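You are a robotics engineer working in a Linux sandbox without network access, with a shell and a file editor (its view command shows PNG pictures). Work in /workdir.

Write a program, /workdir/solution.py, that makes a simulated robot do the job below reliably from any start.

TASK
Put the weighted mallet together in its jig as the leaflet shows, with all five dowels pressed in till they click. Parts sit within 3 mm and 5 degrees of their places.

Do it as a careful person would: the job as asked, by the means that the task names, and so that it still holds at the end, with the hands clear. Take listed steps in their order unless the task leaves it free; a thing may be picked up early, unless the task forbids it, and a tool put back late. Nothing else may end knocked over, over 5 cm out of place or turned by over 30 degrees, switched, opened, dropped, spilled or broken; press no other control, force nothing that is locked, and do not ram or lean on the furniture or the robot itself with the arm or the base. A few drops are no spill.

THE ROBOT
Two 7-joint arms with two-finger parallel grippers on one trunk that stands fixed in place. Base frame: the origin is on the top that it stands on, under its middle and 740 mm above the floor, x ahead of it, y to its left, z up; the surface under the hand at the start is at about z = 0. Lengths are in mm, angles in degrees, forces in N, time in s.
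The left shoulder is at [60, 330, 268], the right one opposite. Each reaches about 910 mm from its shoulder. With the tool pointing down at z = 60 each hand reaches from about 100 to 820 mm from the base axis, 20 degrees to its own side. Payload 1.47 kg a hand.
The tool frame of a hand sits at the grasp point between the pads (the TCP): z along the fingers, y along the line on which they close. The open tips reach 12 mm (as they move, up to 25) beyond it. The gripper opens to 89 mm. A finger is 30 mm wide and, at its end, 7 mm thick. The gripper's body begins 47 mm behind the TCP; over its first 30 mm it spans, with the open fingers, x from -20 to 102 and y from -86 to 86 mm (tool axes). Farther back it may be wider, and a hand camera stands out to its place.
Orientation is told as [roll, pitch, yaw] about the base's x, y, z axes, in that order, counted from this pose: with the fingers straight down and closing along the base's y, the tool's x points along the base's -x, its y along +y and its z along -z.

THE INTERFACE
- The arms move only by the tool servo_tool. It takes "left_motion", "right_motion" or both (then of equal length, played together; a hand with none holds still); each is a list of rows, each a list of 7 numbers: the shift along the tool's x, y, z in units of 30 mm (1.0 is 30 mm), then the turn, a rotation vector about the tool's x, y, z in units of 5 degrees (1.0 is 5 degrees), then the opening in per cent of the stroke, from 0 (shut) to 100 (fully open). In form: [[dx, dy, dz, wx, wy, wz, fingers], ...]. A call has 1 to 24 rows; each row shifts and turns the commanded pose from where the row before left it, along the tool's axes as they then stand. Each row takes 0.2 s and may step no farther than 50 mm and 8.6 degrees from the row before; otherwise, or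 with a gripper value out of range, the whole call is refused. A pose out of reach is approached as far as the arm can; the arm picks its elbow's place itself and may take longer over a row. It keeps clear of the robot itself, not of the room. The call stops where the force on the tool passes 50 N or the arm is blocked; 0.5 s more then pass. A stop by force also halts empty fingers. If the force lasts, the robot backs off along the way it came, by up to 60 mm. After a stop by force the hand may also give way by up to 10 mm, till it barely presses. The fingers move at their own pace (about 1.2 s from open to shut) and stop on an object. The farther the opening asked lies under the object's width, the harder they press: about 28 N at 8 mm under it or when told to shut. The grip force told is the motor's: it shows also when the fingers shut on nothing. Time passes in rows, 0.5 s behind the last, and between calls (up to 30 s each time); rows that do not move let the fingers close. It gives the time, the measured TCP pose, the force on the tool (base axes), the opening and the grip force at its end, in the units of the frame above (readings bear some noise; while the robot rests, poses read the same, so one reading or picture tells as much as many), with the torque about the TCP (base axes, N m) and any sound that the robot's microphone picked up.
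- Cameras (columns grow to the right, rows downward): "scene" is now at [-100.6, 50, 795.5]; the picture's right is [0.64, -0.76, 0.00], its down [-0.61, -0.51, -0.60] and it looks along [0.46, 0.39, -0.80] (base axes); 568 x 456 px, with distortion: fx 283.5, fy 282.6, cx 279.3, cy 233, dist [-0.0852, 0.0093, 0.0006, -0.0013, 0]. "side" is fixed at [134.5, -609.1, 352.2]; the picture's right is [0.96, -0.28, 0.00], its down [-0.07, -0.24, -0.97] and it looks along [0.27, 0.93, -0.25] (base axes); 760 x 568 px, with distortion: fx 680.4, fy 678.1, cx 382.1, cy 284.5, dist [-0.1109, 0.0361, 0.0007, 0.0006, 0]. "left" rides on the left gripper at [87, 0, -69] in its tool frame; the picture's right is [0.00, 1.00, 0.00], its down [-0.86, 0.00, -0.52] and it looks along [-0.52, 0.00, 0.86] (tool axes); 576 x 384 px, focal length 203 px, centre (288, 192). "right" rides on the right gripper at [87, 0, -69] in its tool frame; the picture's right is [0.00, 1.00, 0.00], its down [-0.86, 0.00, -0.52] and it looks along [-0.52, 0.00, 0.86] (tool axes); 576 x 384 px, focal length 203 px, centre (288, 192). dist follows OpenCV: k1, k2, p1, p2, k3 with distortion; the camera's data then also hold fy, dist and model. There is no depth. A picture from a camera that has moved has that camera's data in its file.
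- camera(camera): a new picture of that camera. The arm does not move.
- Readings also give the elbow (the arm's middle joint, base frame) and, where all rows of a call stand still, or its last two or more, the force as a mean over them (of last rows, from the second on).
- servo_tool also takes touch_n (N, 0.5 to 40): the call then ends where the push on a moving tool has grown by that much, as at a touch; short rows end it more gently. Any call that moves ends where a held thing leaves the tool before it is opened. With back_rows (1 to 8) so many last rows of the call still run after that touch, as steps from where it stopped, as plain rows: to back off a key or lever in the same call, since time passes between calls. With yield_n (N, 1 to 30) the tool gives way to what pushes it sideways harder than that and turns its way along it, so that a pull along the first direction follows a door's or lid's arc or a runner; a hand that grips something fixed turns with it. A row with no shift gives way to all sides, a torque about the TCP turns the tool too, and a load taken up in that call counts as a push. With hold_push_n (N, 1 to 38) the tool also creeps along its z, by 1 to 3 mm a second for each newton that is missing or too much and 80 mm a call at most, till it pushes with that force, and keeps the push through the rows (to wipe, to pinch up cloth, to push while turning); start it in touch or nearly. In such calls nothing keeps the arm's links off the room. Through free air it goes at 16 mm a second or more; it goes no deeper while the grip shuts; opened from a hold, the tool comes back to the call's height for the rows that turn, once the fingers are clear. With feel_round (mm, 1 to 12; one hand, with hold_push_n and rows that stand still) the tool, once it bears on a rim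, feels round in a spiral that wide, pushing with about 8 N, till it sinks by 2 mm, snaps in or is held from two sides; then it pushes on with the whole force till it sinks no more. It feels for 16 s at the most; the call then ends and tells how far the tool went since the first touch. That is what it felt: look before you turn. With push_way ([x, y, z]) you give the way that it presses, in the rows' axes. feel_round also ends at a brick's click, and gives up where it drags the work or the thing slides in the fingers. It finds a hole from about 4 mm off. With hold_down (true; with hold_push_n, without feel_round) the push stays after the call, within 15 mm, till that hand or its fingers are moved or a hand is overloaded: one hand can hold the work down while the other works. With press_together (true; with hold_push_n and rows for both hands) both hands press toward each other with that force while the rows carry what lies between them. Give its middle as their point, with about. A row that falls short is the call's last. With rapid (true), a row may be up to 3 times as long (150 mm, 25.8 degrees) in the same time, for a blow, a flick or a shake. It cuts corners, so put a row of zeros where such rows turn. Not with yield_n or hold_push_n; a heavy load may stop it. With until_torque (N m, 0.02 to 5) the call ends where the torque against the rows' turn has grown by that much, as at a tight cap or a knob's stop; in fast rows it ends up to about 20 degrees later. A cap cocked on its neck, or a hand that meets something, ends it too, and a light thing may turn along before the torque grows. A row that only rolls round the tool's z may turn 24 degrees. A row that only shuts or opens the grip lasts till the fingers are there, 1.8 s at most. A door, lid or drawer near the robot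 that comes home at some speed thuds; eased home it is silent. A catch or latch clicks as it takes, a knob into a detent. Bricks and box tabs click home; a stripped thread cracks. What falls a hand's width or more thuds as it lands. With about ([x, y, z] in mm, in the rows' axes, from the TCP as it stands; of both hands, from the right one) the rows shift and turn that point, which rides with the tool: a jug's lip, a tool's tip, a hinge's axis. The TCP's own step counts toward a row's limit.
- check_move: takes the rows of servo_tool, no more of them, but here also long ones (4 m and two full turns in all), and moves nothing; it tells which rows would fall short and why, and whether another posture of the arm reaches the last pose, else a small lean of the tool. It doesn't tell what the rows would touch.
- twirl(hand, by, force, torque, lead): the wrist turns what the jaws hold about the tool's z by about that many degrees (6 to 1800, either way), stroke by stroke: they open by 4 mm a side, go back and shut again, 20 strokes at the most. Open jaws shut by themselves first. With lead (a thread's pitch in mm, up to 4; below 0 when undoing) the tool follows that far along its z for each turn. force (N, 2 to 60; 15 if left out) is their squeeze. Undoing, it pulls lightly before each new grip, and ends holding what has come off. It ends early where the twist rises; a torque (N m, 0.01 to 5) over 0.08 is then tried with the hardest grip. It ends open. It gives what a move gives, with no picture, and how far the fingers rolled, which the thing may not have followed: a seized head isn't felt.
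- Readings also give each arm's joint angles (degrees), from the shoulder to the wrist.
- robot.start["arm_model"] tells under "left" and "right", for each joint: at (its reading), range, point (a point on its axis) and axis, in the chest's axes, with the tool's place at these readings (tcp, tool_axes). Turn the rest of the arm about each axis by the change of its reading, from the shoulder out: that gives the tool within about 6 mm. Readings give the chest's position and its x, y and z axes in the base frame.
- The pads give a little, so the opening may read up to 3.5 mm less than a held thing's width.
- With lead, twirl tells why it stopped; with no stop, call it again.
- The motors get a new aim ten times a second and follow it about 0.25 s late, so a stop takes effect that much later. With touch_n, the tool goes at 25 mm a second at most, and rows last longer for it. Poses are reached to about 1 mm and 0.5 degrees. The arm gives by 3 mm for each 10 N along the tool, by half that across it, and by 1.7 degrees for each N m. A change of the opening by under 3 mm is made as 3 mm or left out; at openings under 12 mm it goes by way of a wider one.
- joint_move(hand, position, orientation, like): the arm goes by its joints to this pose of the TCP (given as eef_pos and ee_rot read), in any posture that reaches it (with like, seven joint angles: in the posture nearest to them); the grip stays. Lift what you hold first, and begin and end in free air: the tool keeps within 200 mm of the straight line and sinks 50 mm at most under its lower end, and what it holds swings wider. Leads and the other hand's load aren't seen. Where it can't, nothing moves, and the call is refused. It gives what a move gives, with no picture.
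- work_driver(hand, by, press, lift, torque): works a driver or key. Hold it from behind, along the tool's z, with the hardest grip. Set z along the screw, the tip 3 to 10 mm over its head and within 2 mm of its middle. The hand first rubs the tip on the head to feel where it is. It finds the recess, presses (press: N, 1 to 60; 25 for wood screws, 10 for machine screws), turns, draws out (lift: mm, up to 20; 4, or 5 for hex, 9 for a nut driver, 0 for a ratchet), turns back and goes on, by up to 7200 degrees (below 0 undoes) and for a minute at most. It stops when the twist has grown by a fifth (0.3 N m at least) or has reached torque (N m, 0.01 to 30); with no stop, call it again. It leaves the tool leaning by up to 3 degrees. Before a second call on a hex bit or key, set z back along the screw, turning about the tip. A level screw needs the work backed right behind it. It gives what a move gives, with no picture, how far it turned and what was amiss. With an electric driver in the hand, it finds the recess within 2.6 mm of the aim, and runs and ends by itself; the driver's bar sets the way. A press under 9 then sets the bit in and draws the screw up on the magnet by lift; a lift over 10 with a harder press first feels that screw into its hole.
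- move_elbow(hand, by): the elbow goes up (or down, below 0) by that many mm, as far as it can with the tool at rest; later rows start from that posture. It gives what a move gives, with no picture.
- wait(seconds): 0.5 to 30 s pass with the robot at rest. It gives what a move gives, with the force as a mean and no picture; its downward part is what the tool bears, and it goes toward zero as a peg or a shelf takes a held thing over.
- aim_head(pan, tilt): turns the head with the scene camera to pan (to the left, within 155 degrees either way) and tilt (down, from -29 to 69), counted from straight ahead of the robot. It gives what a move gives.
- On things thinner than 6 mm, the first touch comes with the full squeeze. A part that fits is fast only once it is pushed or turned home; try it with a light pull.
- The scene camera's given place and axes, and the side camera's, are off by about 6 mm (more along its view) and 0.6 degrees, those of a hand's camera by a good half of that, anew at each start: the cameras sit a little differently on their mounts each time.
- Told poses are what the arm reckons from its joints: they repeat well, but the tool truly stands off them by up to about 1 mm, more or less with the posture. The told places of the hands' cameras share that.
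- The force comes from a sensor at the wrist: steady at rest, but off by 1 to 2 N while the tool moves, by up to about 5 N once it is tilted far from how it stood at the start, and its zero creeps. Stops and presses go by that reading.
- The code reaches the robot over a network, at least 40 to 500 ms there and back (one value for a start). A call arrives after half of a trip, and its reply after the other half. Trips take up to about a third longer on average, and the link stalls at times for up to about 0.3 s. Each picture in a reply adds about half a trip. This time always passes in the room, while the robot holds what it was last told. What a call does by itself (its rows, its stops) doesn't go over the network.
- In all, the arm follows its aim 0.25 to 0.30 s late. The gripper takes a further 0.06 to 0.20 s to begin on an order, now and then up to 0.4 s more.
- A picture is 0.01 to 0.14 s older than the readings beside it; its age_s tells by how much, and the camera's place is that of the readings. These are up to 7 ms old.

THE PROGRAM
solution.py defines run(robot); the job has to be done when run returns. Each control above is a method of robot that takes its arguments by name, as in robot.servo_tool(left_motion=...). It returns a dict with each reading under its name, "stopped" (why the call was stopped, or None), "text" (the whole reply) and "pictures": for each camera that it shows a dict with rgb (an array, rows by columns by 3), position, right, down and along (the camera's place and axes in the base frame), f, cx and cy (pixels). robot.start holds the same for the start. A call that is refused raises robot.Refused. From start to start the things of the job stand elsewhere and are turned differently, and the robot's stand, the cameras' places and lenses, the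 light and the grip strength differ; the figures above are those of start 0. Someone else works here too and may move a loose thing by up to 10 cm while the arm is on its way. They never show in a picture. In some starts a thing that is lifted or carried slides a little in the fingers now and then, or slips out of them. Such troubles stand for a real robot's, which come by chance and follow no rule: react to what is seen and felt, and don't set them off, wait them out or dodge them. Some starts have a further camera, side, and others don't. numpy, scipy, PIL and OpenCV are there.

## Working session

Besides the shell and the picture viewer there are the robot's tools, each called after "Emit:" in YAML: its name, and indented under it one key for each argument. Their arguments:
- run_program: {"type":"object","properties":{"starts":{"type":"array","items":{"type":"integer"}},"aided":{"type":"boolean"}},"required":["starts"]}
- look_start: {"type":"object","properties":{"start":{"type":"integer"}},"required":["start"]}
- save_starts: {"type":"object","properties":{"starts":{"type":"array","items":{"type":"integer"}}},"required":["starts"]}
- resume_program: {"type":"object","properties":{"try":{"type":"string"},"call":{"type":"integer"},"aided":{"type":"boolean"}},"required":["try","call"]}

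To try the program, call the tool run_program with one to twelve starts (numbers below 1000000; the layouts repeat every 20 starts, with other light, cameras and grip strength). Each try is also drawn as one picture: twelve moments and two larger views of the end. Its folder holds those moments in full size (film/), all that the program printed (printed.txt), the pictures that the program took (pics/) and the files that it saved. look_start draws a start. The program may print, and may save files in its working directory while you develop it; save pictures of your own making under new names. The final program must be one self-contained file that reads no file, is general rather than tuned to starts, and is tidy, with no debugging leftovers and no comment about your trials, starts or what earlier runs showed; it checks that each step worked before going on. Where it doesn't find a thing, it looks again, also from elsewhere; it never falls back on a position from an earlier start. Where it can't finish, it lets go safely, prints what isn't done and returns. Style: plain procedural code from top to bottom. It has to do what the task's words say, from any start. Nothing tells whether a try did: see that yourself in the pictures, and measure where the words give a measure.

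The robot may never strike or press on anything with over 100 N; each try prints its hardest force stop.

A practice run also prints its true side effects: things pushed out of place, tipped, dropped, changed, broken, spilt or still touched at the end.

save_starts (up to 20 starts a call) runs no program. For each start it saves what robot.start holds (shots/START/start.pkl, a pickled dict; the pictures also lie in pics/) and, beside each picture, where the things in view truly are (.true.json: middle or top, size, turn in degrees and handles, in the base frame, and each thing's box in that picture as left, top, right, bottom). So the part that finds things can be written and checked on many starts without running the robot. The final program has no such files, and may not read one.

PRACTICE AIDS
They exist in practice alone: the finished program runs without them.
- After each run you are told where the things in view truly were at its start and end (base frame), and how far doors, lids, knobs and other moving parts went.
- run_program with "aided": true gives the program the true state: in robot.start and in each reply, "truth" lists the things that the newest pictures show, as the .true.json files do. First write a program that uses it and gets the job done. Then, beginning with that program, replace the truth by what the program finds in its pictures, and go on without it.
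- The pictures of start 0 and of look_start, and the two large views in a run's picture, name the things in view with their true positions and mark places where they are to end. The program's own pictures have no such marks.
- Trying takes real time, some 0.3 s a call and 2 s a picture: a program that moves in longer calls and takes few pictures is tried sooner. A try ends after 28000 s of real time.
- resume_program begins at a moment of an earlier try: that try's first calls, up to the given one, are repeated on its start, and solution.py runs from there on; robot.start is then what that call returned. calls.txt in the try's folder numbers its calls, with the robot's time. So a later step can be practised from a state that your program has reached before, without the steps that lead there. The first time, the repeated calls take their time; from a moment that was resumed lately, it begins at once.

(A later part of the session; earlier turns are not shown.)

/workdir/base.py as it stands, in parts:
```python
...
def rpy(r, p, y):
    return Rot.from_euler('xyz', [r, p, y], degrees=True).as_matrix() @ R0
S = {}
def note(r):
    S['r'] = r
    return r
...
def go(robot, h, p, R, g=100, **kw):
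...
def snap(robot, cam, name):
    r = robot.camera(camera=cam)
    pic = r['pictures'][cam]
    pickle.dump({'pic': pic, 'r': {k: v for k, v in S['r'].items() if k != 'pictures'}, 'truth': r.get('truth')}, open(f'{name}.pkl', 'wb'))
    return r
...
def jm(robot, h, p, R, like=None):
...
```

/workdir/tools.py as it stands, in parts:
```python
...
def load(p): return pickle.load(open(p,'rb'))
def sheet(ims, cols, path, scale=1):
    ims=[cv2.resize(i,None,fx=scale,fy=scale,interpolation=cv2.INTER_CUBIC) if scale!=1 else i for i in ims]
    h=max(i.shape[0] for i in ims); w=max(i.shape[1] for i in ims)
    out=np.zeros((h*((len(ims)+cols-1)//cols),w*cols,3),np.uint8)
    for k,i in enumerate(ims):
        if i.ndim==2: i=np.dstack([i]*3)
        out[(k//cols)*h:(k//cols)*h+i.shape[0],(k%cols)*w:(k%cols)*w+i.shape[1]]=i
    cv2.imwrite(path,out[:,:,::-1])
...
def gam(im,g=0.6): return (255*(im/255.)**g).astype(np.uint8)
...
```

View /workdir/v/lay.png

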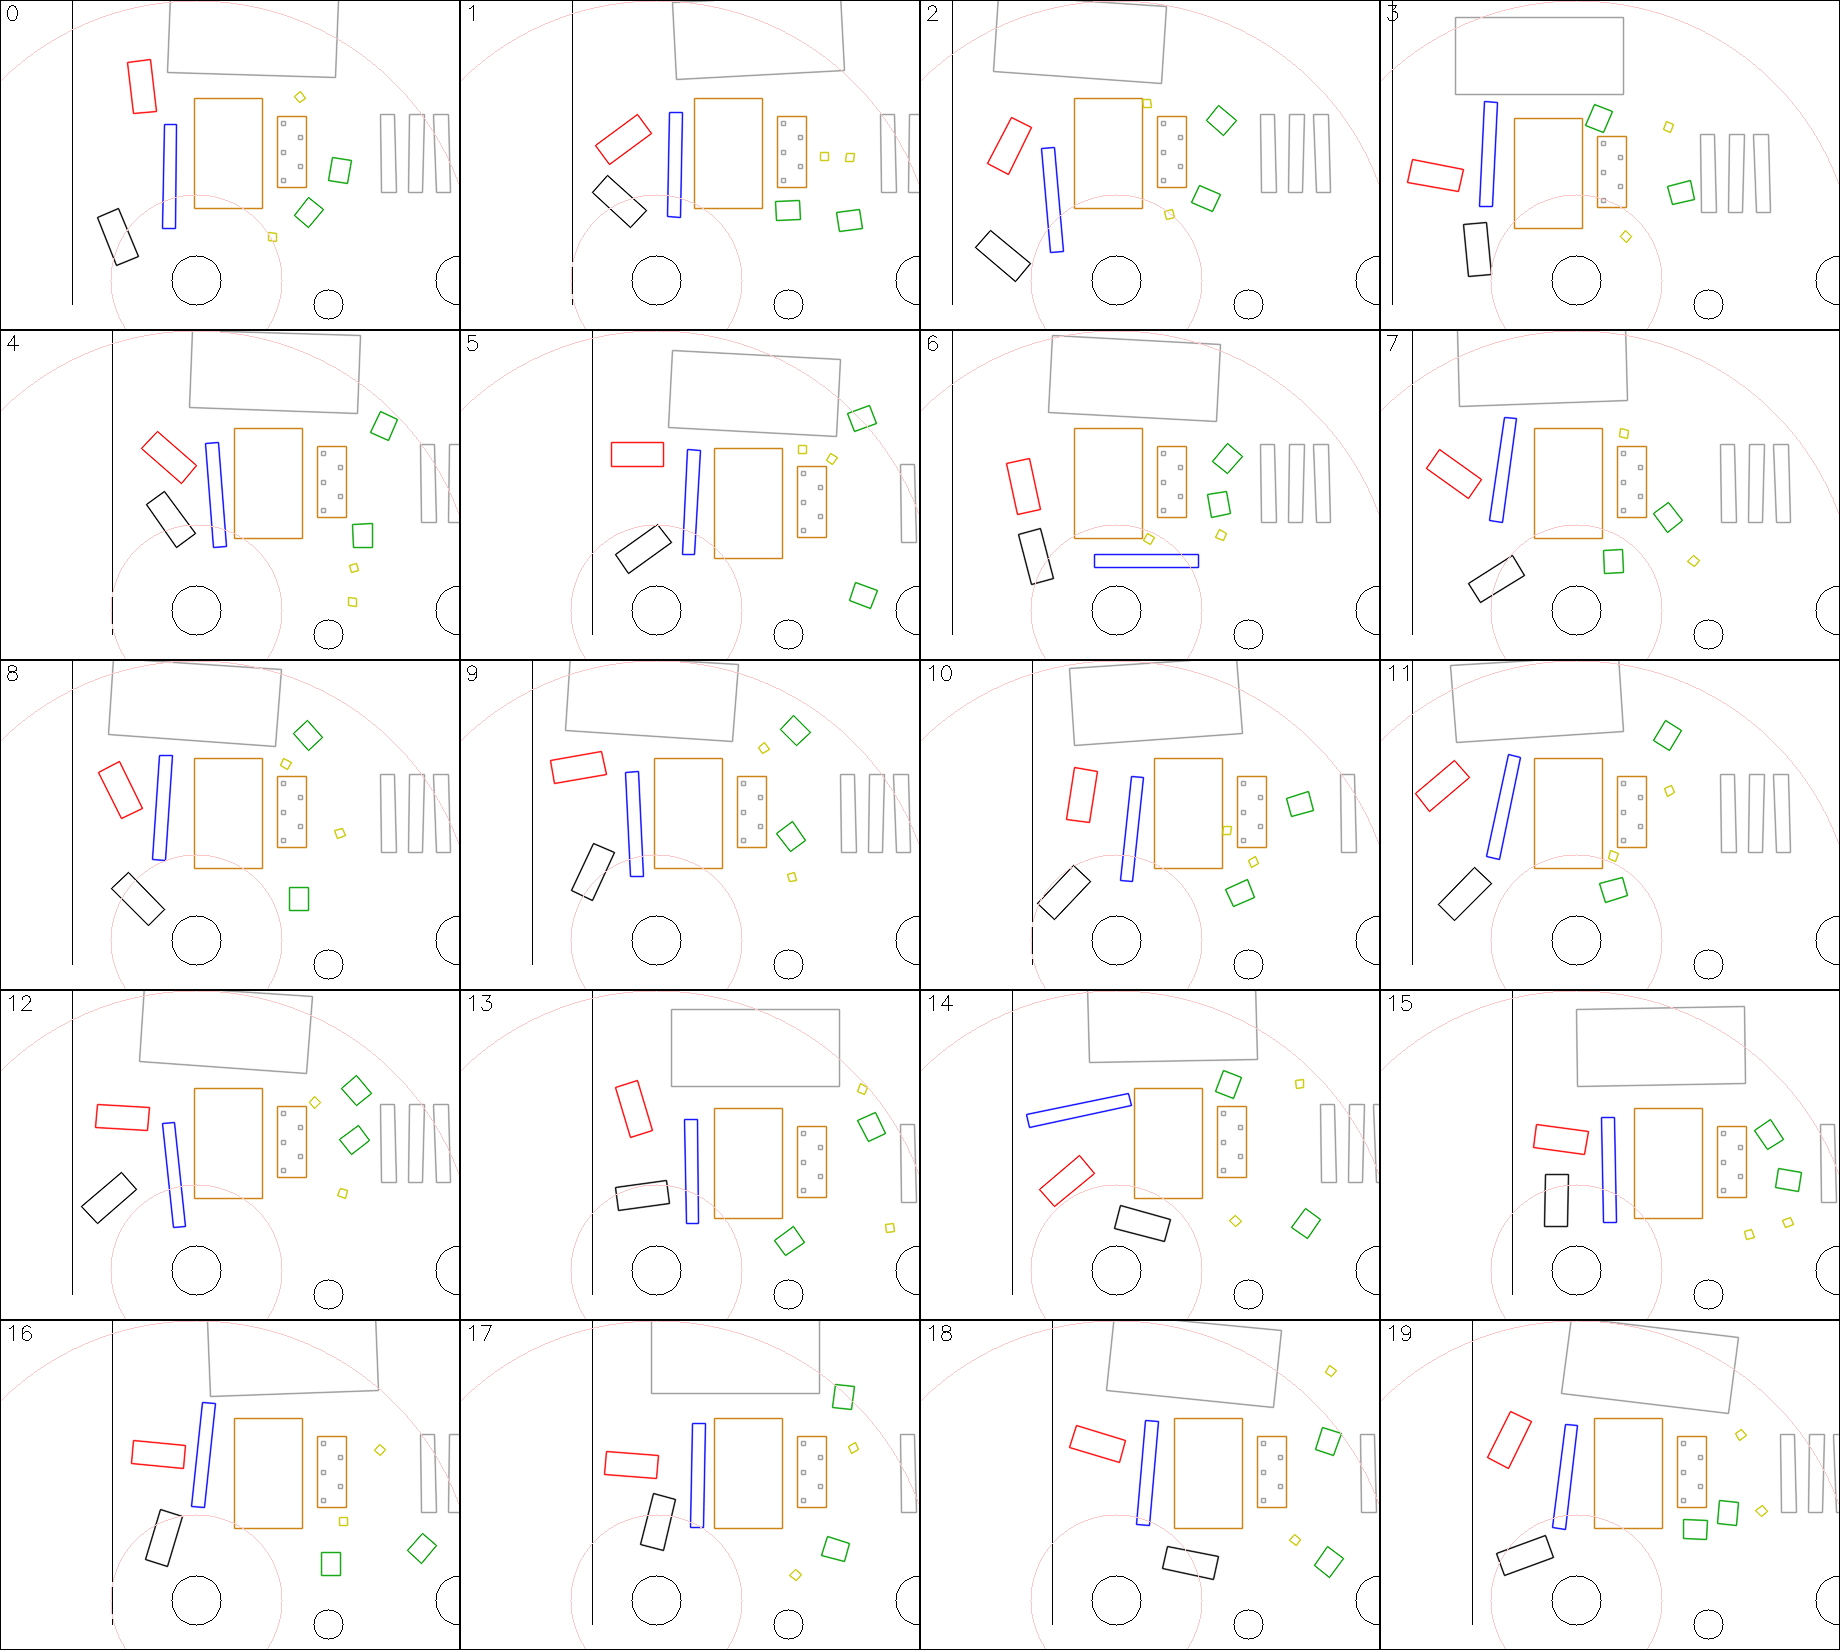

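View /workdir/v/a.png

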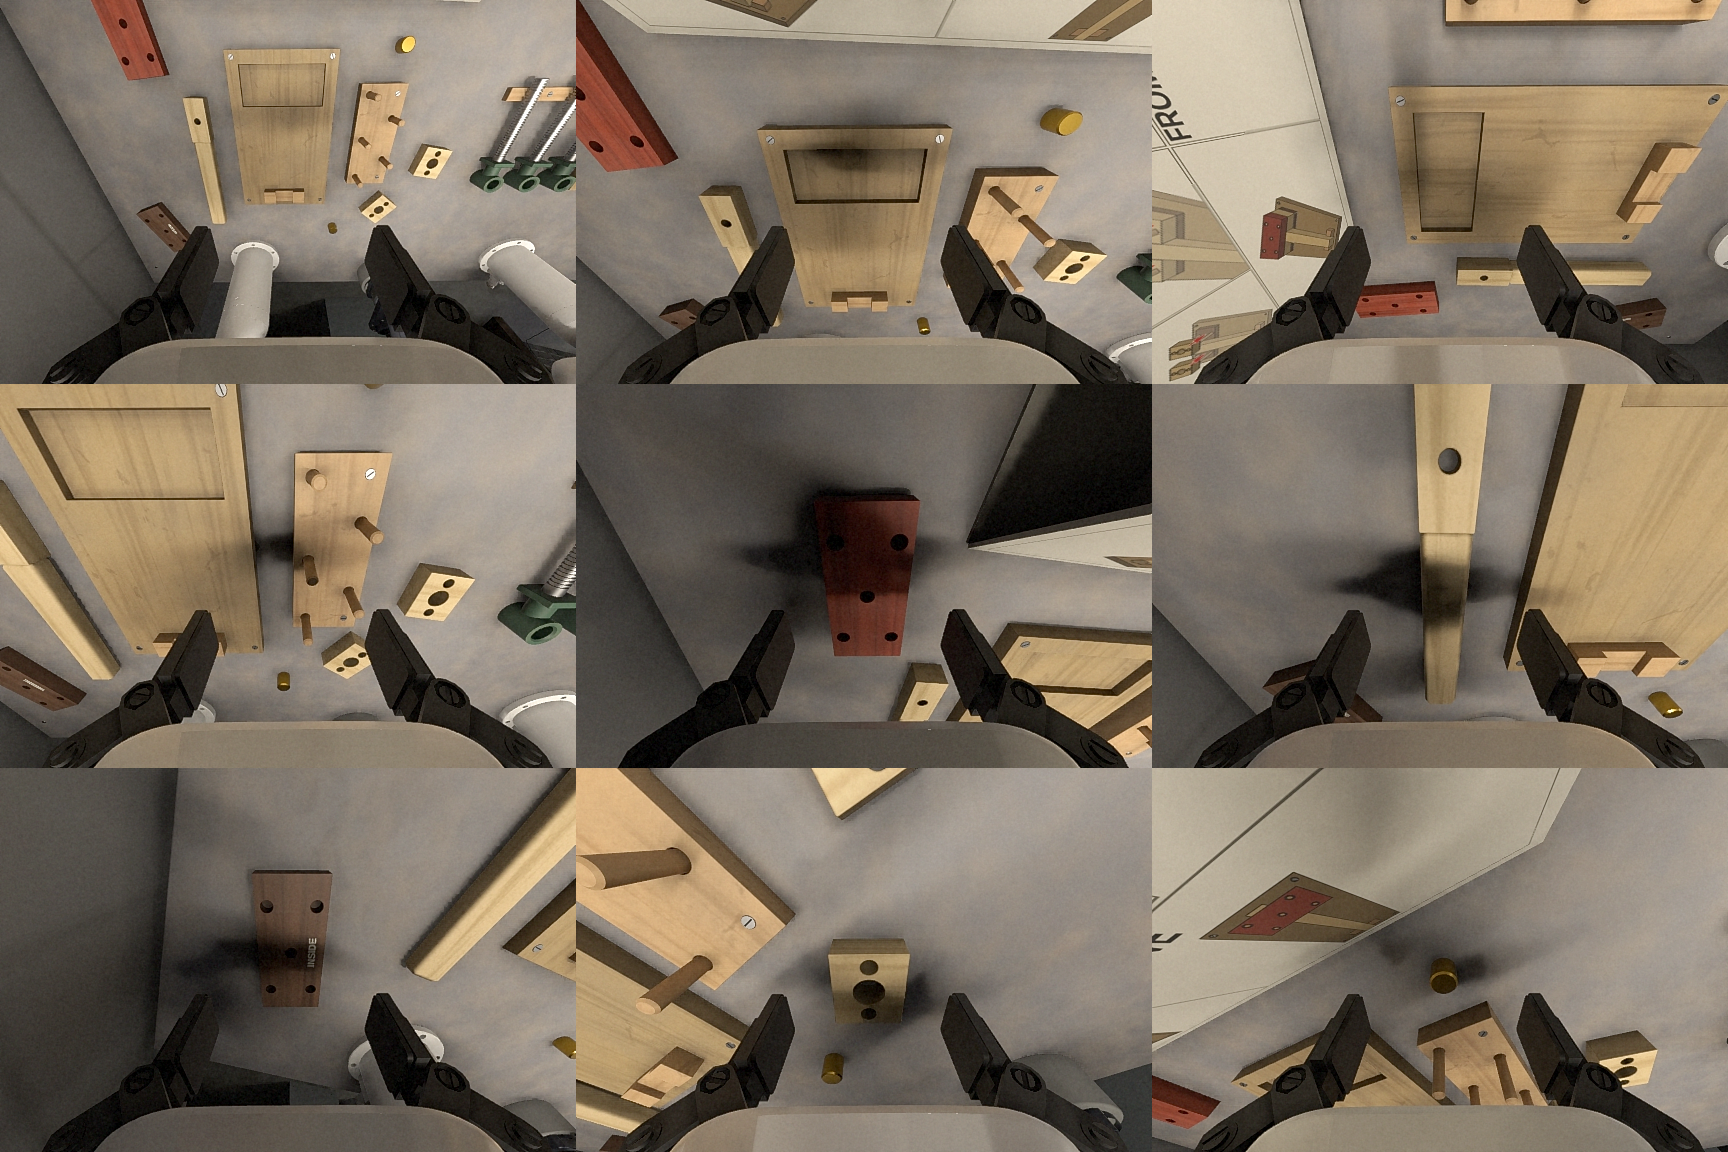

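```bash
cd /workdir && cat > ex3.py <<'E'
def say(tag, r, h='left'):
    print(tag, r[h + '_eef_pos'], r[h + '_ee_rot'], 'F', r[h + '_contact_force'], 'M', r[h + '_moment'], 'gap', r[h + '_finger_gap'], 'gf', r[h + '_grasp_force'], 't', r['time_s'], '|', r['stopped'], '|', {k: v for k, v in r.items() if not k.startswith(('left', 'right', 'chest', 'head')) and k not in ('text', 'truth', 'pictures', 'time_s', 'stopped')})
def dz(robot, d, g, step=20.0, **kw):
    n = max(1, math.ceil(abs(d) / step))
    return note(robot.servo_tool(left_motion=[[0, 0, d / n / 30, 0, 0, 0, g]] * n, **kw))
def tr(r, name):
    print('   truth', [(t.get('name'), t.get('middle'), t.get('turn')) if 0 else {k: v for k, v in t.items() if k != 'box'} for t in r['truth'] if name in str(t)])
def pick(robot, name, p, yaw, z, g0, g1, hz=70):
    jm(robot, 'left', [p[0], p[1], 200], rpy(0, 0, yaw))
    dz(robot, 200 - z - hz, g0, 40); snap(robot, 'left', name + '_a')
    say('down', dz(robot, hz, g0)); snap(robot, 'left', name + '_b')
    say('grip', dz(robot, 0, g1)); snap(robot, 'left', name + '_c')
    say('up', dz(robot, z - 150, g1)); snap(robot, 'left', name + '_d')
def put(robot, name, p, yaw, z, g1, g2, drop, push=10, feel=3):
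    jm(robot, 'left', [p[0], p[1], 150], rpy(0, 0, yaw)); snap(robot, 'left', name + '_e')
    say('hover', dz(robot, 150 - z - drop - 5, g1)); snap(robot, 'left', name + '_f')
    r = dz(robot, drop + 8, g1, 2.0 if drop < 38 else 3.0, touch_n=5); say('touch', r); snap(robot, 'left', name + '_g')
    if r['left_eef_pos'][2] > z + drop * 0.7:
        r = note(robot.servo_tool(left_motion=[[0, 0, 0, 0, 0, 0, g1]] * 3, hold_push_n=push, feel_round=feel)); say('feel', r); print(r['text'])
    else:
        r = note(robot.servo_tool(left_motion=[[0, 0, 0, 0, 0, 0, g1]] * 6, hold_push_n=push)); say('push', r); print(r['text'])
    snap(robot, 'left', name + '_h')
    say('open', dz(robot, 0, g2))
    dz(robot, -80, g2); r = snap(robot, 'left', name + '_i'); tr(r, name[:3])
def run(robot):
    note(robot.start); S['model'] = robot.start['arm_model']
    go(robot, 'right', [350, -300, 300], rpy(0, 0, 0))
    jm(robot, 'left', [400, 240, 300], rpy(0, 0, 180))
    J = np.array([465, 250.0])
    pick(robot, 'marked', (168, 526), 202, 32, 90, 0)
    put(robot, 'marked', J, 270, 40, 0, 80, 8)
    for i, (d, t) in enumerate([((308, 112), (-19.5, 41)), ((344, 68), (-19.5, -41)), ((380, 112), (0, 0)), ((416, 68), (19.5, 41)), ((452, 112), (19.5, -41))]):
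        pick(robot, f'dowel{i}', d, 180, 62, 35, 0)
        put(robot, f'dowel{i}', J + t, 180, 70, 0, 30, 14, push=[10, 15, 20, 30, 38][i])
    pick(robot, 'handle', (319 + 15, 396 - 0.3), 179, 30, 70, 0)
    put(robot, 'handle', J + (-80, 0), 180, 56, 0, 55, 40)
    pick(robot, 'block0', (228, 48), -129 + 360, 32, 90, 0)
    put(robot, 'block0', J + (0, 41), 270, 58, 0, 75, 40)
    pick(robot, 'block1', (334, -29), 80, 32, 90, 0)
    put(robot, 'block1', J + (0, -41), 270, 58, 0, 75, 40)
    pick(robot, 'brass0', (517, 70), 180, 34, 50, 0)
    put(robot, 'brass0', J + (0, 41), 180 + 90, 60 + 12, 0, 35, 9)
E
cat base.py ex3.py > solution.py
```

```text
(no output)
```

Emit:
run_program:
  starts: [0]
  aided: true

```text
start 0: the program ran to its end; ended at 327 s after 202 calls; force stops 0; side effects: none; picture: runs/004_start0/film.png
truly, at the start (base frame, mm): marked cheek middle [168.0, 526.0, 9.0], turned 22.0 degrees; mallet handle middle [319.0, 396.0, 11.0], turned -91.0 degrees; red cheek middle [543.0, 465.0, 9.0], turned -174.0 degrees; core block middle [228.0, 48.0, 11.0], turned -129.0 degrees; brass weight middle [168.0, 139.0, 11.0], turned -4.0 degrees; core block middle [334.0, -29.0, 11.0], turned 80.0 degrees; brass weight middle [517.0, 70.0, 11.0], turned 36.0 degrees; dowel middle [308.0, 112.0, 31.0], turned -90.0 degrees; dowel middle [344.0, 68.0, 31.0], turned -90.0 degrees; dowel middle [380.0, 112.0, 31.0], turned -90.0 degrees; dowel middle [416.0, 68.0, 31.0], turned -90.0 degrees; dowel middle [452.0, 112.0, 31.0], turned -90.0 degrees; leaflet middle [669.0, 187.0, 133.0], turned -92.0 degrees; vice screw middle [376.0, -151.0, 18.0], turned -89.0 degrees; vice screw middle [376.0, -221.0, 18.0], turned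 -91.0 degrees; vice screw middle [376.0, -286.0, 18.0], turned -88.0 degrees
truly, at the end (base frame, mm): marked cheek middle [465.0, 251.0, 17.0], turned 90.0 degrees; mallet handle middle [371.0, 250.0, 37.0], turned -90.0 degrees; red cheek middle [543.0, 465.0, 9.0], turned -174.0 degrees; core block middle [464.0, 292.0, 37.0], turned -90.0 degrees; brass weight middle [168.0, 139.0, 11.0], turned -4.0 degrees; core block middle [465.0, 210.0, 47.0], turned -89.0 degrees; brass weight middle [463.0, 290.0, 54.0], turned 131.0 degrees; dowel middle [444.0, 292.0, 42.0], turned -78.0 degrees; dowel middle [446.0, 209.0, 43.0], turned -90.0 degrees; dowel middle [465.0, 251.0, 43.0], turned -90.0 degrees; dowel middle [484.0, 292.0, 40.0], turned -98.0 degrees; dowel middle [456.0, 199.0, 31.0], turned -66.0 degrees; leaflet middle [669.0, 187.0, 133.0], turned -92.0 degrees; vice screw middle [376.0, -286.0, 18.0], turned -88.0 degrees; vice screw middle [376.0, -221.0, 18.0], turned -91.0 degrees; vice screw middle [376.0, -151.0, 18.0], turned -89.0 degrees
, 0.0, 48.7, 95.3] dt 3.0 None
hover [467.2, 290.7, 93.6] [-0.1, -0.1, -90.3] F [-3.1, -0.4, 14.1] M [0.04, 0.28, 0.0] gap 19.7 gf 28.1 t 306.1 | None | {}
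touch [465.7, 290.9, 94.4] [-0.1, -0.1, -90.3] F [-0.9, 0.0, 3.5] M [0.07, 0.06, 0.01] gap 19.7 gf 28.0 t 308.1 | stopped in row 3 (left hand): the force on the tool changed by as much as was asked; the commanded pose now lies on the row's line, as far along as the tool got | {'stopped in row 3 (left hand)': "the force on the tool changed by as much as was asked; the commanded pose now lies on the row's line, as far along as the tool got"}
feel [466.8, 296.5, 90.8] [0.0, -0.2, -88.7] F [-0.9, -0.7, 1.7] M [0.04, -0.03, 0.01] gap 19.7 gf 28.0 t 322.6 | stopped in row 3 (left hand): it sank and bears again, or is held from two sides; the commanded pose is now the measured one | {'the left tool went since the first touch': [0.8, 5.6, -3.6], 'heard': 'snap', 'stopped in row 3 (left hand)': 'it sank and bears again, or is held from two sides; the commanded pose is now the measured one'}
time_s: 322.6
left_eef_pos: [466.8, 296.5, 90.8]
left_ee_rot: [0.0, -0.2, -88.7]
left_contact_force: [-0.9, -0.7, 1.7]
left_mean force: [-0.03, -0.23, 7.42]
left_moment: [0.04, -0.03, 0.01]
left_finger_gap: 19.7
left_grasp_force: 28.0
left_joint angles: [5.3, 1.5, -0.6, 140.5, 0.3, 38.0, 95.7]
left_elbow: [119.8, 324.9, 559.9]
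right_eef_pos: [350.1, -299.1, 299.9]
right_ee_rot: [0.0, 0.0, 0.0]
right_contact_force: [0.4, 0.4, 0.2]
right_mean force: [0.41, 0.35, 0.17]
right_moment: [-0.09, 0.07, 0.01]
right_finger_gap: 88.7
right_grasp_force: 0.0
right_joint angles: [14.3, -37.4, -6.1, 137.6, -3.8, 79.6, -169.8]
right_elbow: [-71.0, -369.0, 533.1]
left joints allow a turn about the tool's z of: [270.0, -80.0]
the left tool went since the first touch: [0.8, 5.6, -3.6]
chest position: [0.1, 0.1, 267.9]
chest axes: [[1.0, 0.0, 0.0], [0.0, 1.0, 0.0], [0.0, 0.0, 1.0]]
head pan, tilt: [40.1, 53.0]
heard: snap
stopped in row 3 (left hand): it sank and bears again, or is held from two sides; the commanded pose is now the measured one
open [467.1, 296.1, 91.4] [0.0, -0.2, -88.7] F [1.1, -0.5, 1.9] M [0.03, -0.02, 0.01] gap 30.9 gf 0.0 t 324.8 | None | {}
   truth [{'name': 'brass weight', 'centre': [168.0, 139.0, 11.0], 'size': [20.0, 20.0, 21.0], 'yaw': -4.0, 'tilt': 0, 'foot_top_z': [0.0, 21.0]}, {'name': 'brass weight', 'centre': [463.0, 290.0, 54.0], 'size': [20.0, 20.0, 21.0], 'yaw': 131.0, 'tilt': 35, 'foot_top_z': [38.0, 71.0]}]
```

```bash
cd /workdir && grep -v -E '^(left_|right_|chest|head|time_s|jm |left joints|stopped in)' runs/004_start0/printed.txt | cut -c1-330 | sed 's/the force on the tool changed by as much as was asked; the commanded pose now lies on the row.s line, as far along as the tool got/TOUCH/g; s/ | None | {}//'
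```

```text
go right [ 350 -300  300] -> [350.2, -298.7, 300.1] [0.0, 0.0, 0.0] [14.1, -37.3, -5.9, 137.6, -3.7, 79.6, -169.9] F [0.2, 0.3, -0.1] gap 88.7 t 3.6 []
down [167.9, 525.8, 31.4] [0.0, 0.0, -157.9] F [0.1, -0.1, 0.1] M [0.0, 0.01, 0.0] gap 79.9 gf 0.1 t 13.7
grip [168.1, 525.9, 31.8] [-0.1, 0.0, -158.0] F [0.0, 0.0, 0.5] M [0.0, 0.01, -0.02] gap 58.1 gf 27.9 t 16.5
up [167.9, 525.4, 150.2] [-0.1, 0.0, -158.0] F [-0.4, 0.1, -0.8] M [-0.02, -0.07, -0.02] gap 58.1 gf 27.6 t 19.3
hover [465.0, 249.7, 52.6] [-0.1, 0.0, -90.3] F [0.1, -0.4, -0.8] M [0.05, 0.01, 0.0] gap 58.1 gf 27.2 t 26.2
touch [465.5, 250.0, 47.5] [0.3, 0.0, -90.2] F [0.0, -0.3, 0.4] M [0.06, -0.01, -0.02] gap 58.1 gf 27.6 t 28.8 | stopped in row 6 (left hand): TOUCH | {'stopped in row 6 (left hand)': "the force on the too
feel [464.1, 249.7, 39.6] [-0.3, 0.0, -89.9] F [-0.4, 0.0, 0.7] M [0.01, 0.02, -0.01] gap 58.1 gf 27.2 t 34.7 | stopped in row 3 (left hand): it sank and bears again, or is held from two sides; the commanded pose is now the measured one | {'the left tool went since the first touch': [-1.3, -0.1, -7.5], 'stopped in row 3 (left ha
the left tool went since the first touch: [-1.3, -0.1, -7.5]
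open [464.5, 249.7, 39.6] [-0.2, 0.0, -89.9] F [0.2, -0.4, 0.1] M [0.05, 0.03, -0.01] gap 71.1 gf 0.1 t 36.8
   truth [{'name': 'marked cheek', 'centre': [465.0, 250.0, 17.0], 'size': [130.0, 58.0, 18.0], 'yaw': 90.0, 'tilt': 0, 'foot_top_z': [8.0, 26.0]}]
down [307.6, 112.0, 61.5] [0.1, 0.0, -179.9] F [-0.1, -0.4, 0.1] M [0.05, -0.01, 0.0] gap 31.3 gf 0.1 t 45.2
grip [307.7, 112.0, 61.9] [0.2, 0.1, -179.9] F [0.0, -0.5, 0.2] M [0.07, 0.0, 0.0] gap 9.9 gf 27.9 t 47.5
up [307.5, 112.4, 150.0] [-0.1, 0.0, -179.9] F [0.1, -0.4, 0.1] M [0.05, 0.01, 0.0] gap 9.9 gf 27.3 t 50.1
hover [446.4, 291.2, 89.9] [0.0, 0.0, -179.9] F [0.1, -0.4, 0.1] M [0.06, 0.01, 0.0] gap 9.9 gf 28.2 t 56.4
touch [446.0, 291.3, 83.6] [0.0, 0.0, -179.9] F [0.1, -0.4, 0.3] M [0.02, 0.03, 0.0] gap 9.9 gf 27.9 t 58.9 | stopped in row 5 (left hand): TOUCH | {'stopped in row 5 (left hand)': "the force on the tool c
feel [445.2, 290.8, 74.6] [0.1, -0.2, -179.8] F [0.2, -0.5, 1.3] M [0.05, -0.04, 0.01] gap 9.9 gf 27.8 t 63.0 | stopped in row 3 (left hand): it sank and bears again, or is held from two sides; the commanded pose is now the measured one | {'the left tool went since the first touch': [-1.2, -0.6, -8.7], 'stopped in row 3 (left ha
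the left tool went since the first touch: [-1.2, -0.6, -8.7]
open [445.2, 290.7, 74.6] [0.1, -0.2, -179.8] F [0.0, -0.5, 0.0] M [0.06, 0.0, -0.01] gap 26.9 gf 0.1 t 65.0
   truth [{'name': 'dowel', 'centre': [445.0, 291.0, 44.0], 'size': [10.0, 10.0, 54.0], 'yaw': -90.0, 'tilt': 1, 'foot_top_z': [17.0, 70.0]}, {'name': 'dowel', 'centre': [344.0, 68.0, 31.0], 'size': [10.0, 10.0, 54.0], 'yaw': -90.0, 'tilt': 0, 'foot_top_z': [4.0, 58.0]}, {'name': 'dowel', 'centre': [380.0, 112.0, 31.0], 'size': 
down [344.7, 68.4, 62.4] [0.0, -0.2, -179.8] F [0.2, -0.2, 0.4] M [0.04, 0.02, 0.0] gap 30.9 gf 0.1 t 73.0
grip [344.6, 68.5, 62.6] [0.1, -0.2, -179.8] F [0.2, -0.2, 0.2] M [0.04, 0.03, 0.0] gap 9.9 gf 28.1 t 75.3
up [343.8, 67.5, 149.8] [0.1, -0.2, -179.8] F [0.3, -0.4, -0.3] M [0.06, 0.04, 0.0] gap 9.9 gf 27.7 t 78.6
hover [445.9, 209.1, 89.4] [0.0, -0.1, -179.9] F [0.2, -0.3, -0.1] M [0.04, 0.02, 0.0] gap 9.9 gf 28.2 t 84.7
touch [445.6, 209.1, 83.3] [0.0, -0.2, -179.9] F [0.1, -0.5, 0.3] M [0.03, 0.02, 0.0] gap 9.9 gf 27.7 t 87.3 | stopped in row 5 (left hand): TOUCH | {'stopped in row 5 (left hand)': "the force on the tool 
feel [446.2, 208.8, 74.7] [0.1, -0.1, -180.0] F [-0.2, -0.3, 1.4] M [0.05, 0.02, -0.01] gap 9.9 gf 28.3 t 91.5 | stopped in row 3 (left hand): it sank and bears again, or is held from two sides; the commanded pose is now the measured one | {'the left tool went since the first touch': [-0.1, -0.2, -8.8], 'stopped in row 3 (left h
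the left tool went since the first touch: [-0.1, -0.2, -8.8]
open [446.4, 208.7, 74.6] [0.1, -0.2, -180.0] F [0.1, -0.4, 0.1] M [0.05, 0.02, 0.0] gap 26.9 gf 0.0 t 93.6
   truth [{'name': 'dowel', 'centre': [445.0, 291.0, 44.0], 'size': [10.0, 10.0, 54.0], 'yaw': -90.0, 'tilt': 1, 'foot_top_z': [17.0, 70.0]}, {'name': 'dowel', 'centre': [446.0, 209.0, 43.0], 'size': [10.0, 10.0, 54.0], 'yaw': -90.0, 'tilt': 2, 'foot_top_z': [16.0, 70.0]}, {'name': 'dowel', 'centre': [380.0, 112.0, 31.0], 'size'
down [380.2, 112.0, 62.1] [0.1, -0.2, -179.9] F [0.2, -0.4, 0.2] M [0.05, 0.02, 0.0] gap 30.9 gf 0.2 t 102.6
grip [380.0, 111.9, 62.1] [0.1, -0.2, -180.0] F [0.2, -0.3, 0.1] M [0.04, 0.04, 0.0] gap 9.9 gf 27.9 t 105.0
up [379.5, 111.9, 150.2] [0.1, -0.2, -180.0] F [0.2, -0.3, -0.1] M [0.05, 0.03, -0.01] gap 9.9 gf 27.9 t 107.5
hover [465.5, 250.0, 89.1] [0.1, -0.1, -180.0] F [0.1, -0.2, -0.1] M [0.02, 0.0, 0.0] gap 9.9 gf 28.2 t 113.7
touch [465.2, 249.9, 83.1] [0.1, -0.2, -180.0] F [-0.1, -0.1, 0.2] M [0.02, 0.06, 0.0] gap 9.9 gf 27.7 t 116.2 | stopped in row 5 (left hand): TOUCH | {'stopped in row 5 (left hand)': "the force on the too
feel [465.3, 249.7, 73.4] [0.1, 0.3, -179.9] F [-0.6, 0.1, 1.4] M [0.03, -0.01, 0.0] gap 9.9 gf 27.8 t 120.3 | stopped in row 3 (left hand): it sank and bears again, or is held from two sides; the commanded pose is now the measured one | {'the left tool went since the first touch': [-0.7, -0.2, -10.0], 'stopped in row 3 (left ha
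the left tool went since the first touch: [-0.7, -0.2, -10.0]
open [465.7, 249.6, 73.4] [0.1, 0.3, -179.9] F [0.0, -0.2, 0.3] M [0.03, 0.0, 0.0] gap 26.9 gf 0.2 t 122.4
   truth [{'name': 'dowel', 'centre': [446.0, 291.0, 44.0], 'size': [10.0, 10.0, 54.0], 'yaw': -90.0, 'tilt': 1, 'foot_top_z': [17.0, 70.0]}, {'name': 'dowel', 'centre': [446.0, 208.0, 43.0], 'size': [10.0, 10.0, 54.0], 'yaw': -90.0, 'tilt': 1, 'foot_top_z': [16.0, 70.0]}, {'name': 'dowel', 'centre': [465.0, 250.0, 43.0], 'size'
down [416.0, 68.4, 61.7] [-0.1, 0.0, -179.9] F [0.1, -0.2, 0.1] M [0.02, 0.01, 0.0] gap 30.9 gf 0.1 t 131.6
grip [416.0, 68.3, 62.1] [-0.1, 0.1, -179.9] F [0.2, -0.1, 0.1] M [0.01, 0.02, 0.0] gap 9.9 gf 27.8 t 134.2
up [415.1, 68.0, 150.1] [-0.1, 0.1, -179.9] F [0.1, -0.4, 0.1] M [0.07, 0.01, -0.01] gap 9.9 gf 28.0 t 136.8
hover [484.8, 290.8, 90.0] [0.0, 0.1, -179.9] F [-0.1, -0.7, 0.1] M [0.04, 0.03, 0.0] gap 9.9 gf 27.6 t 143.0
touch [485.3, 290.9, 84.3] [-0.1, 0.1, -179.9] F [0.0, -0.3, -0.6] M [0.03, -0.01, -0.02] gap 9.9 gf 27.8 t 145.6 | stopped in row 6 (left hand): TOUCH | {'stopped in row 6 (left hand)': "the force on the 
feel [485.2, 290.8, 78.3] [0.3, 0.7, -179.6] F [1.9, -0.2, 6.6] M [0.08, -0.1, 0.01] gap 9.9 gf 27.8 t 163.8 | None | {'the left tool went since the first touch': [-0.6, -0.1, -5.7]}
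the left tool went since the first touch: [-0.6, -0.1, -5.7]
open [484.8, 291.0, 78.3] [0.4, 0.7, -179.7] F [0.1, -0.4, 0.1] M [0.07, 0.01, -0.01] gap 26.9 gf 0.0 t 166.2
   truth [{'name': 'dowel', 'centre': [446.0, 291.0, 44.0], 'size': [10.0, 10.0, 54.0], 'yaw': -90.0, 'tilt': 1, 'foot_top_z': [17.0, 70.0]}, {'name': 'dowel', 'centre': [446.0, 209.0, 43.0], 'size': [10.0, 10.0, 54.0], 'yaw': -90.0, 'tilt': 1, 'foot_top_z': [16.0, 70.0]}, {'name': 'dowel', 'centre': [466.0, 250.0, 43.0], 'size'
down [452.2, 111.8, 61.4] [0.0, -0.1, -180.0] F [0.2, -0.4, 0.0] M [0.06, 0.02, 0.01] gap 30.9 gf 0.0 t 176.0
grip [452.5, 111.8, 61.8] [0.0, 0.0, -179.9] F [0.1, -0.4, 0.0] M [0.07, 0.02, 0.01] gap 9.9 gf 27.3 t 178.4
up [451.9, 111.7, 150.2] [0.0, 0.0, -179.9] F [0.1, -0.4, 0.0] M [0.07, 0.01, -0.01] gap 9.9 gf 28.3 t 180.9
hover [484.8, 207.8, 100.6] [0.0, 0.0, -179.9] F [0.3, -0.5, 0.3] M [0.07, 0.03, 0.0] gap 0.0 gf 22.7 t 185.9 | stopped in row 4 (left hand): the held thing left the tool; the commanded pose is now the measured one | {'stopped in row 4 (left hand)': 'the held thing left the tool; the commanded pose is now the measured one'}
touch [484.6, 208.9, 78.6] [0.0, 0.0, -179.9] F [0.2, -0.2, 0.3] M [0.04, 0.01, 0.01] gap 0.0 gf 22.5 t 190.5
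push [488.1, 203.8, 59.3] [0.4, 0.0, 179.8] F [-9.5, -4.8, 30.7] M [0.0, 0.61, 0.08] gap 0.0 gf 21.9 t 193.2
open [488.7, 202.8, 60.0] [0.5, 0.1, 179.8] F [0.1, -0.4, 0.0] M [0.07, 0.01, 0.01] gap 26.9 gf 0.0 t 196.4
   truth [{'name': 'dowel', 'centre': [447.0, 291.0, 44.0], 'size': [10.0, 10.0, 54.0], 'yaw': -90.0, 'tilt': 1, 'foot_top_z': [17.0, 70.0]}, {'name': 'dowel', 'centre': [447.0, 209.0, 43.0], 'size': [10.0, 10.0, 54.0], 'yaw': -90.0, 'tilt': 1, 'foot_top_z': [16.0, 70.0]}, {'name': 'dowel', 'centre': [466.0, 250.0, 43.0], 'size'
down [333.8, 395.5, 30.5] [0.1, 0.0, 179.1] F [0.0, -0.1, 0.4] M [0.02, 0.0, 0.02] gap 61.9 gf 0.0 t 204.6
grip [333.9, 395.4, 30.4] [0.0, 0.1, 179.1] F [0.0, -0.2, 0.3] M [0.05, -0.16, 0.01] gap 32.0 gf 28.2 t 207.0
up [333.1, 395.7, 150.7] [0.0, 0.1, 179.1] F [0.1, -0.3, -1.0] M [0.05, -0.01, 0.0] gap 32.0 gf 28.0 t 209.7
hover [385.0, 250.1, 100.9] [0.1, 0.0, -179.8] F [0.1, -0.1, -1.1] M [0.02, -0.02, 0.01] gap 32.0 gf 28.0 t 214.3
touch [385.4, 249.9, 56.1] [0.1, 0.1, -179.8] F [-0.2, -0.2, 0.1] M [0.05, -0.16, 0.0] gap 32.0 gf 28.0 t 219.3 | stopped in row 16 (left hand): TOUCH | {'stopped in row 16 (left hand)': "the force on the 
push [385.8, 249.9, 56.1] [0.0, 0.1, -179.8] F [-3.6, 0.5, 7.8] M [0.07, -0.19, 0.02] gap 32.0 gf 27.8 t 221.9
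open [385.8, 249.9, 56.0] [0.1, 0.1, -179.9] F [0.0, -0.2, 0.3] M [0.03, -0.01, 0.01] gap 49.3 gf 0.0 t 224.5
   truth [{'name': 'mallet handle', 'centre': [371.0, 250.0, 37.0], 'size': [32.0, 261.0, 22.0], 'yaw': -90.0, 'tilt': 0, 'foot_top_z': [26.0, 48.0]}]
down [227.8, 47.7, 31.9] [0.1, -0.1, -129.1] F [-0.1, -0.3, 0.1] M [0.05, -0.01, 0.01] gap 80.2 gf 0.0 t 233.8
grip [227.9, 47.6, 32.4] [0.2, -0.2, -129.1] F [0.0, -0.2, 0.4] M [0.03, -0.01, 0.01] gap 58.1 gf 27.2 t 236.9
up [227.7, 47.7, 150.2] [0.1, -0.2, -129.1] F [0.1, -0.3, -0.3] M [0.05, 0.0, 0.01] gap 58.1 gf 27.3 t 239.6
hover [464.6, 291.3, 102.3] [-0.2, 0.1, -89.9] F [-0.2, -0.1, -0.3] M [0.03, -0.03, 0.0] gap 58.1 gf 27.4 t 244.4
touch [465.4, 290.7, 58.4] [0.0, 0.0, -89.9] F [-0.2, -0.3, 1.1] M [0.03, 0.0, -0.01] gap 58.1 gf 26.8 t 249.3 | stopped in row 16 (left hand): TOUCH | {'stopped in row 16 (left hand)': "the force on the t
push [465.7, 290.8, 58.2] [0.2, -0.1, -90.0] F [-1.6, 0.0, 8.3] M [-0.05, 0.04, -0.01] gap 58.1 gf 27.5 t 252.0
open [465.4, 290.8, 58.1] [0.2, -0.1, -90.0] F [0.1, -0.3, 0.2] M [0.03, 0.01, 0.01] gap 66.3 gf 0.1 t 254.8
   truth [{'name': 'core block', 'centre': [466.0, 291.0, 37.0], 'size': [48.0, 58.0, 22.0], 'yaw': -90.0, 'tilt': 0, 'foot_top_z': [26.0, 48.0]}, {'name': 'core block', 'centre': [334.0, -29.0, 11.0], 'size': [48.0, 58.0, 22.0], 'yaw': 80.0, 'tilt': 0, 'foot_top_z': [0.0, 22.0]}]
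down [334.2, -28.6, 32.2] [0.0, -0.1, 79.8] F [0.2, -0.5, 0.3] M [0.08, 0.01, 0.01] gap 80.2 gf 0.1 t 265.1
grip [333.7, -29.2, 32.1] [-0.1, -0.1, 79.8] F [0.1, -0.5, 0.4] M [0.07, 0.0, 0.01] gap 58.1 gf 27.7 t 268.0
up [334.1, -28.5, 150.1] [-0.1, -0.1, 79.8] F [0.0, -0.2, -0.6] M [0.03, -0.01, 0.0] gap 58.1 gf 27.8 t 270.7
hover [464.7, 208.8, 102.7] [-0.2, 0.1, -89.8] F [-0.1, -0.2, -0.2] M [0.03, -0.03, 0.01] gap 58.1 gf 27.6 t 277.5
touch [464.9, 209.0, 67.7] [-0.2, 0.1, -89.8] F [0.5, -0.1, 0.7] M [0.03, 0.03, 0.0] gap 58.1 gf 27.9 t 281.8 | stopped in row 14 (left hand): TOUCH | {'stopped in row 14 (left hand)': "the force on the to
push [465.4, 208.6, 67.7] [-0.2, -0.1, -89.9] F [-2.5, 0.0, 8.7] M [-0.01, 0.13, -0.02] gap 58.1 gf 27.8 t 284.5
open [465.3, 208.6, 67.6] [-0.2, 0.1, -89.8] F [0.0, -0.2, 0.2] M [0.04, -0.01, 0.01] gap 66.3 gf 0.0 t 287.0
   truth [{'name': 'core block', 'centre': [466.0, 291.0, 37.0], 'size': [48.0, 58.0, 22.0], 'yaw': -90.0, 'tilt': 0, 'foot_top_z': [26.0, 48.0]}, {'name': 'core block', 'centre': [466.0, 208.0, 47.0], 'size': [48.0, 58.0, 22.0], 'yaw': -90.0, 'tilt': 1, 'foot_top_z': [35.0, 58.0]}]
down [516.9, 69.9, 33.3] [-0.1, 0.0, 179.9] F [-0.1, -0.3, 0.3] M [0.05, -0.01, 0.01] gap 44.5 gf 0.0 t 295.9
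grip [517.0, 69.9, 33.8] [-0.1, 0.1, 179.9] F [0.0, -0.3, 0.3] M [0.04, -0.02, 0.01] gap 19.7 gf 27.5 t 298.2
up [516.7, 70.0, 149.6] [-0.1, 0.1, 179.9] F [0.1, -0.3, -0.6] M [0.05, 0.02, 0.0] gap 19.7 gf 28.2 t 300.8
hover [467.2, 290.7, 93.6] [-0.1, -0.1, -90.3] F [-3.1, -0.4, 14.1] M [0.04, 0.28, 0.0] gap 19.7 gf 28.1 t 306.1
touch [465.7, 290.9, 94.4] [-0.1, -0.1, -90.3] F [-0.9, 0.0, 3.5] M [0.07, 0.06, 0.01] gap 19.7 gf 28.0 t 308.1 | stopped in row 3 (left hand): TOUCH | {'stopped in row 3 (left hand)': "the force on the to
feel [466.8, 296.5, 90.8] [0.0, -0.2, -88.7] F [-0.9, -0.7, 1.7] M [0.04, -0.03, 0.01] gap 19.7 gf 28.0 t 322.6 | stopped in row 3 (left hand): it sank and bears again, or is held from two sides; the commanded pose is now the measured one | {'the left tool went since the first touch': [0.8, 5.6, -3.6], 'heard': 'snap', 'stopped 
the left tool went since the first touch: [0.8, 5.6, -3.6]
heard: snap
open [467.1, 296.1, 91.4] [0.0, -0.2, -88.7] F [1.1, -0.5, 1.9] M [0.03, -0.02, 0.01] gap 30.9 gf 0.0 t 324.8
   truth [{'name': 'brass weight', 'centre': [168.0, 139.0, 11.0], 'size': [20.0, 20.0, 21.0], 'yaw': -4.0, 'tilt': 0, 'foot_top_z': [0.0, 21.0]}, {'name': 'brass weight', 'centre': [463.0, 290.0, 54.0], 'size': [20.0, 20.0, 21.0], 'yaw': 131.0, 'tilt': 35, 'foot_top_z': [38.0, 71.0]}]
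```

```bash
cd /workdir && python3 -c "
from tools import *
d='runs/004_start0/'
sheet([gam(load(d+n+'.pkl')['pic']['rgb'],0.7) for n in ['marked_'+c for c in 'adefhi']+['dowel0_'+c for c in 'adefhi']],3,'v/a.png',1)"
```

```text
(no output)
```

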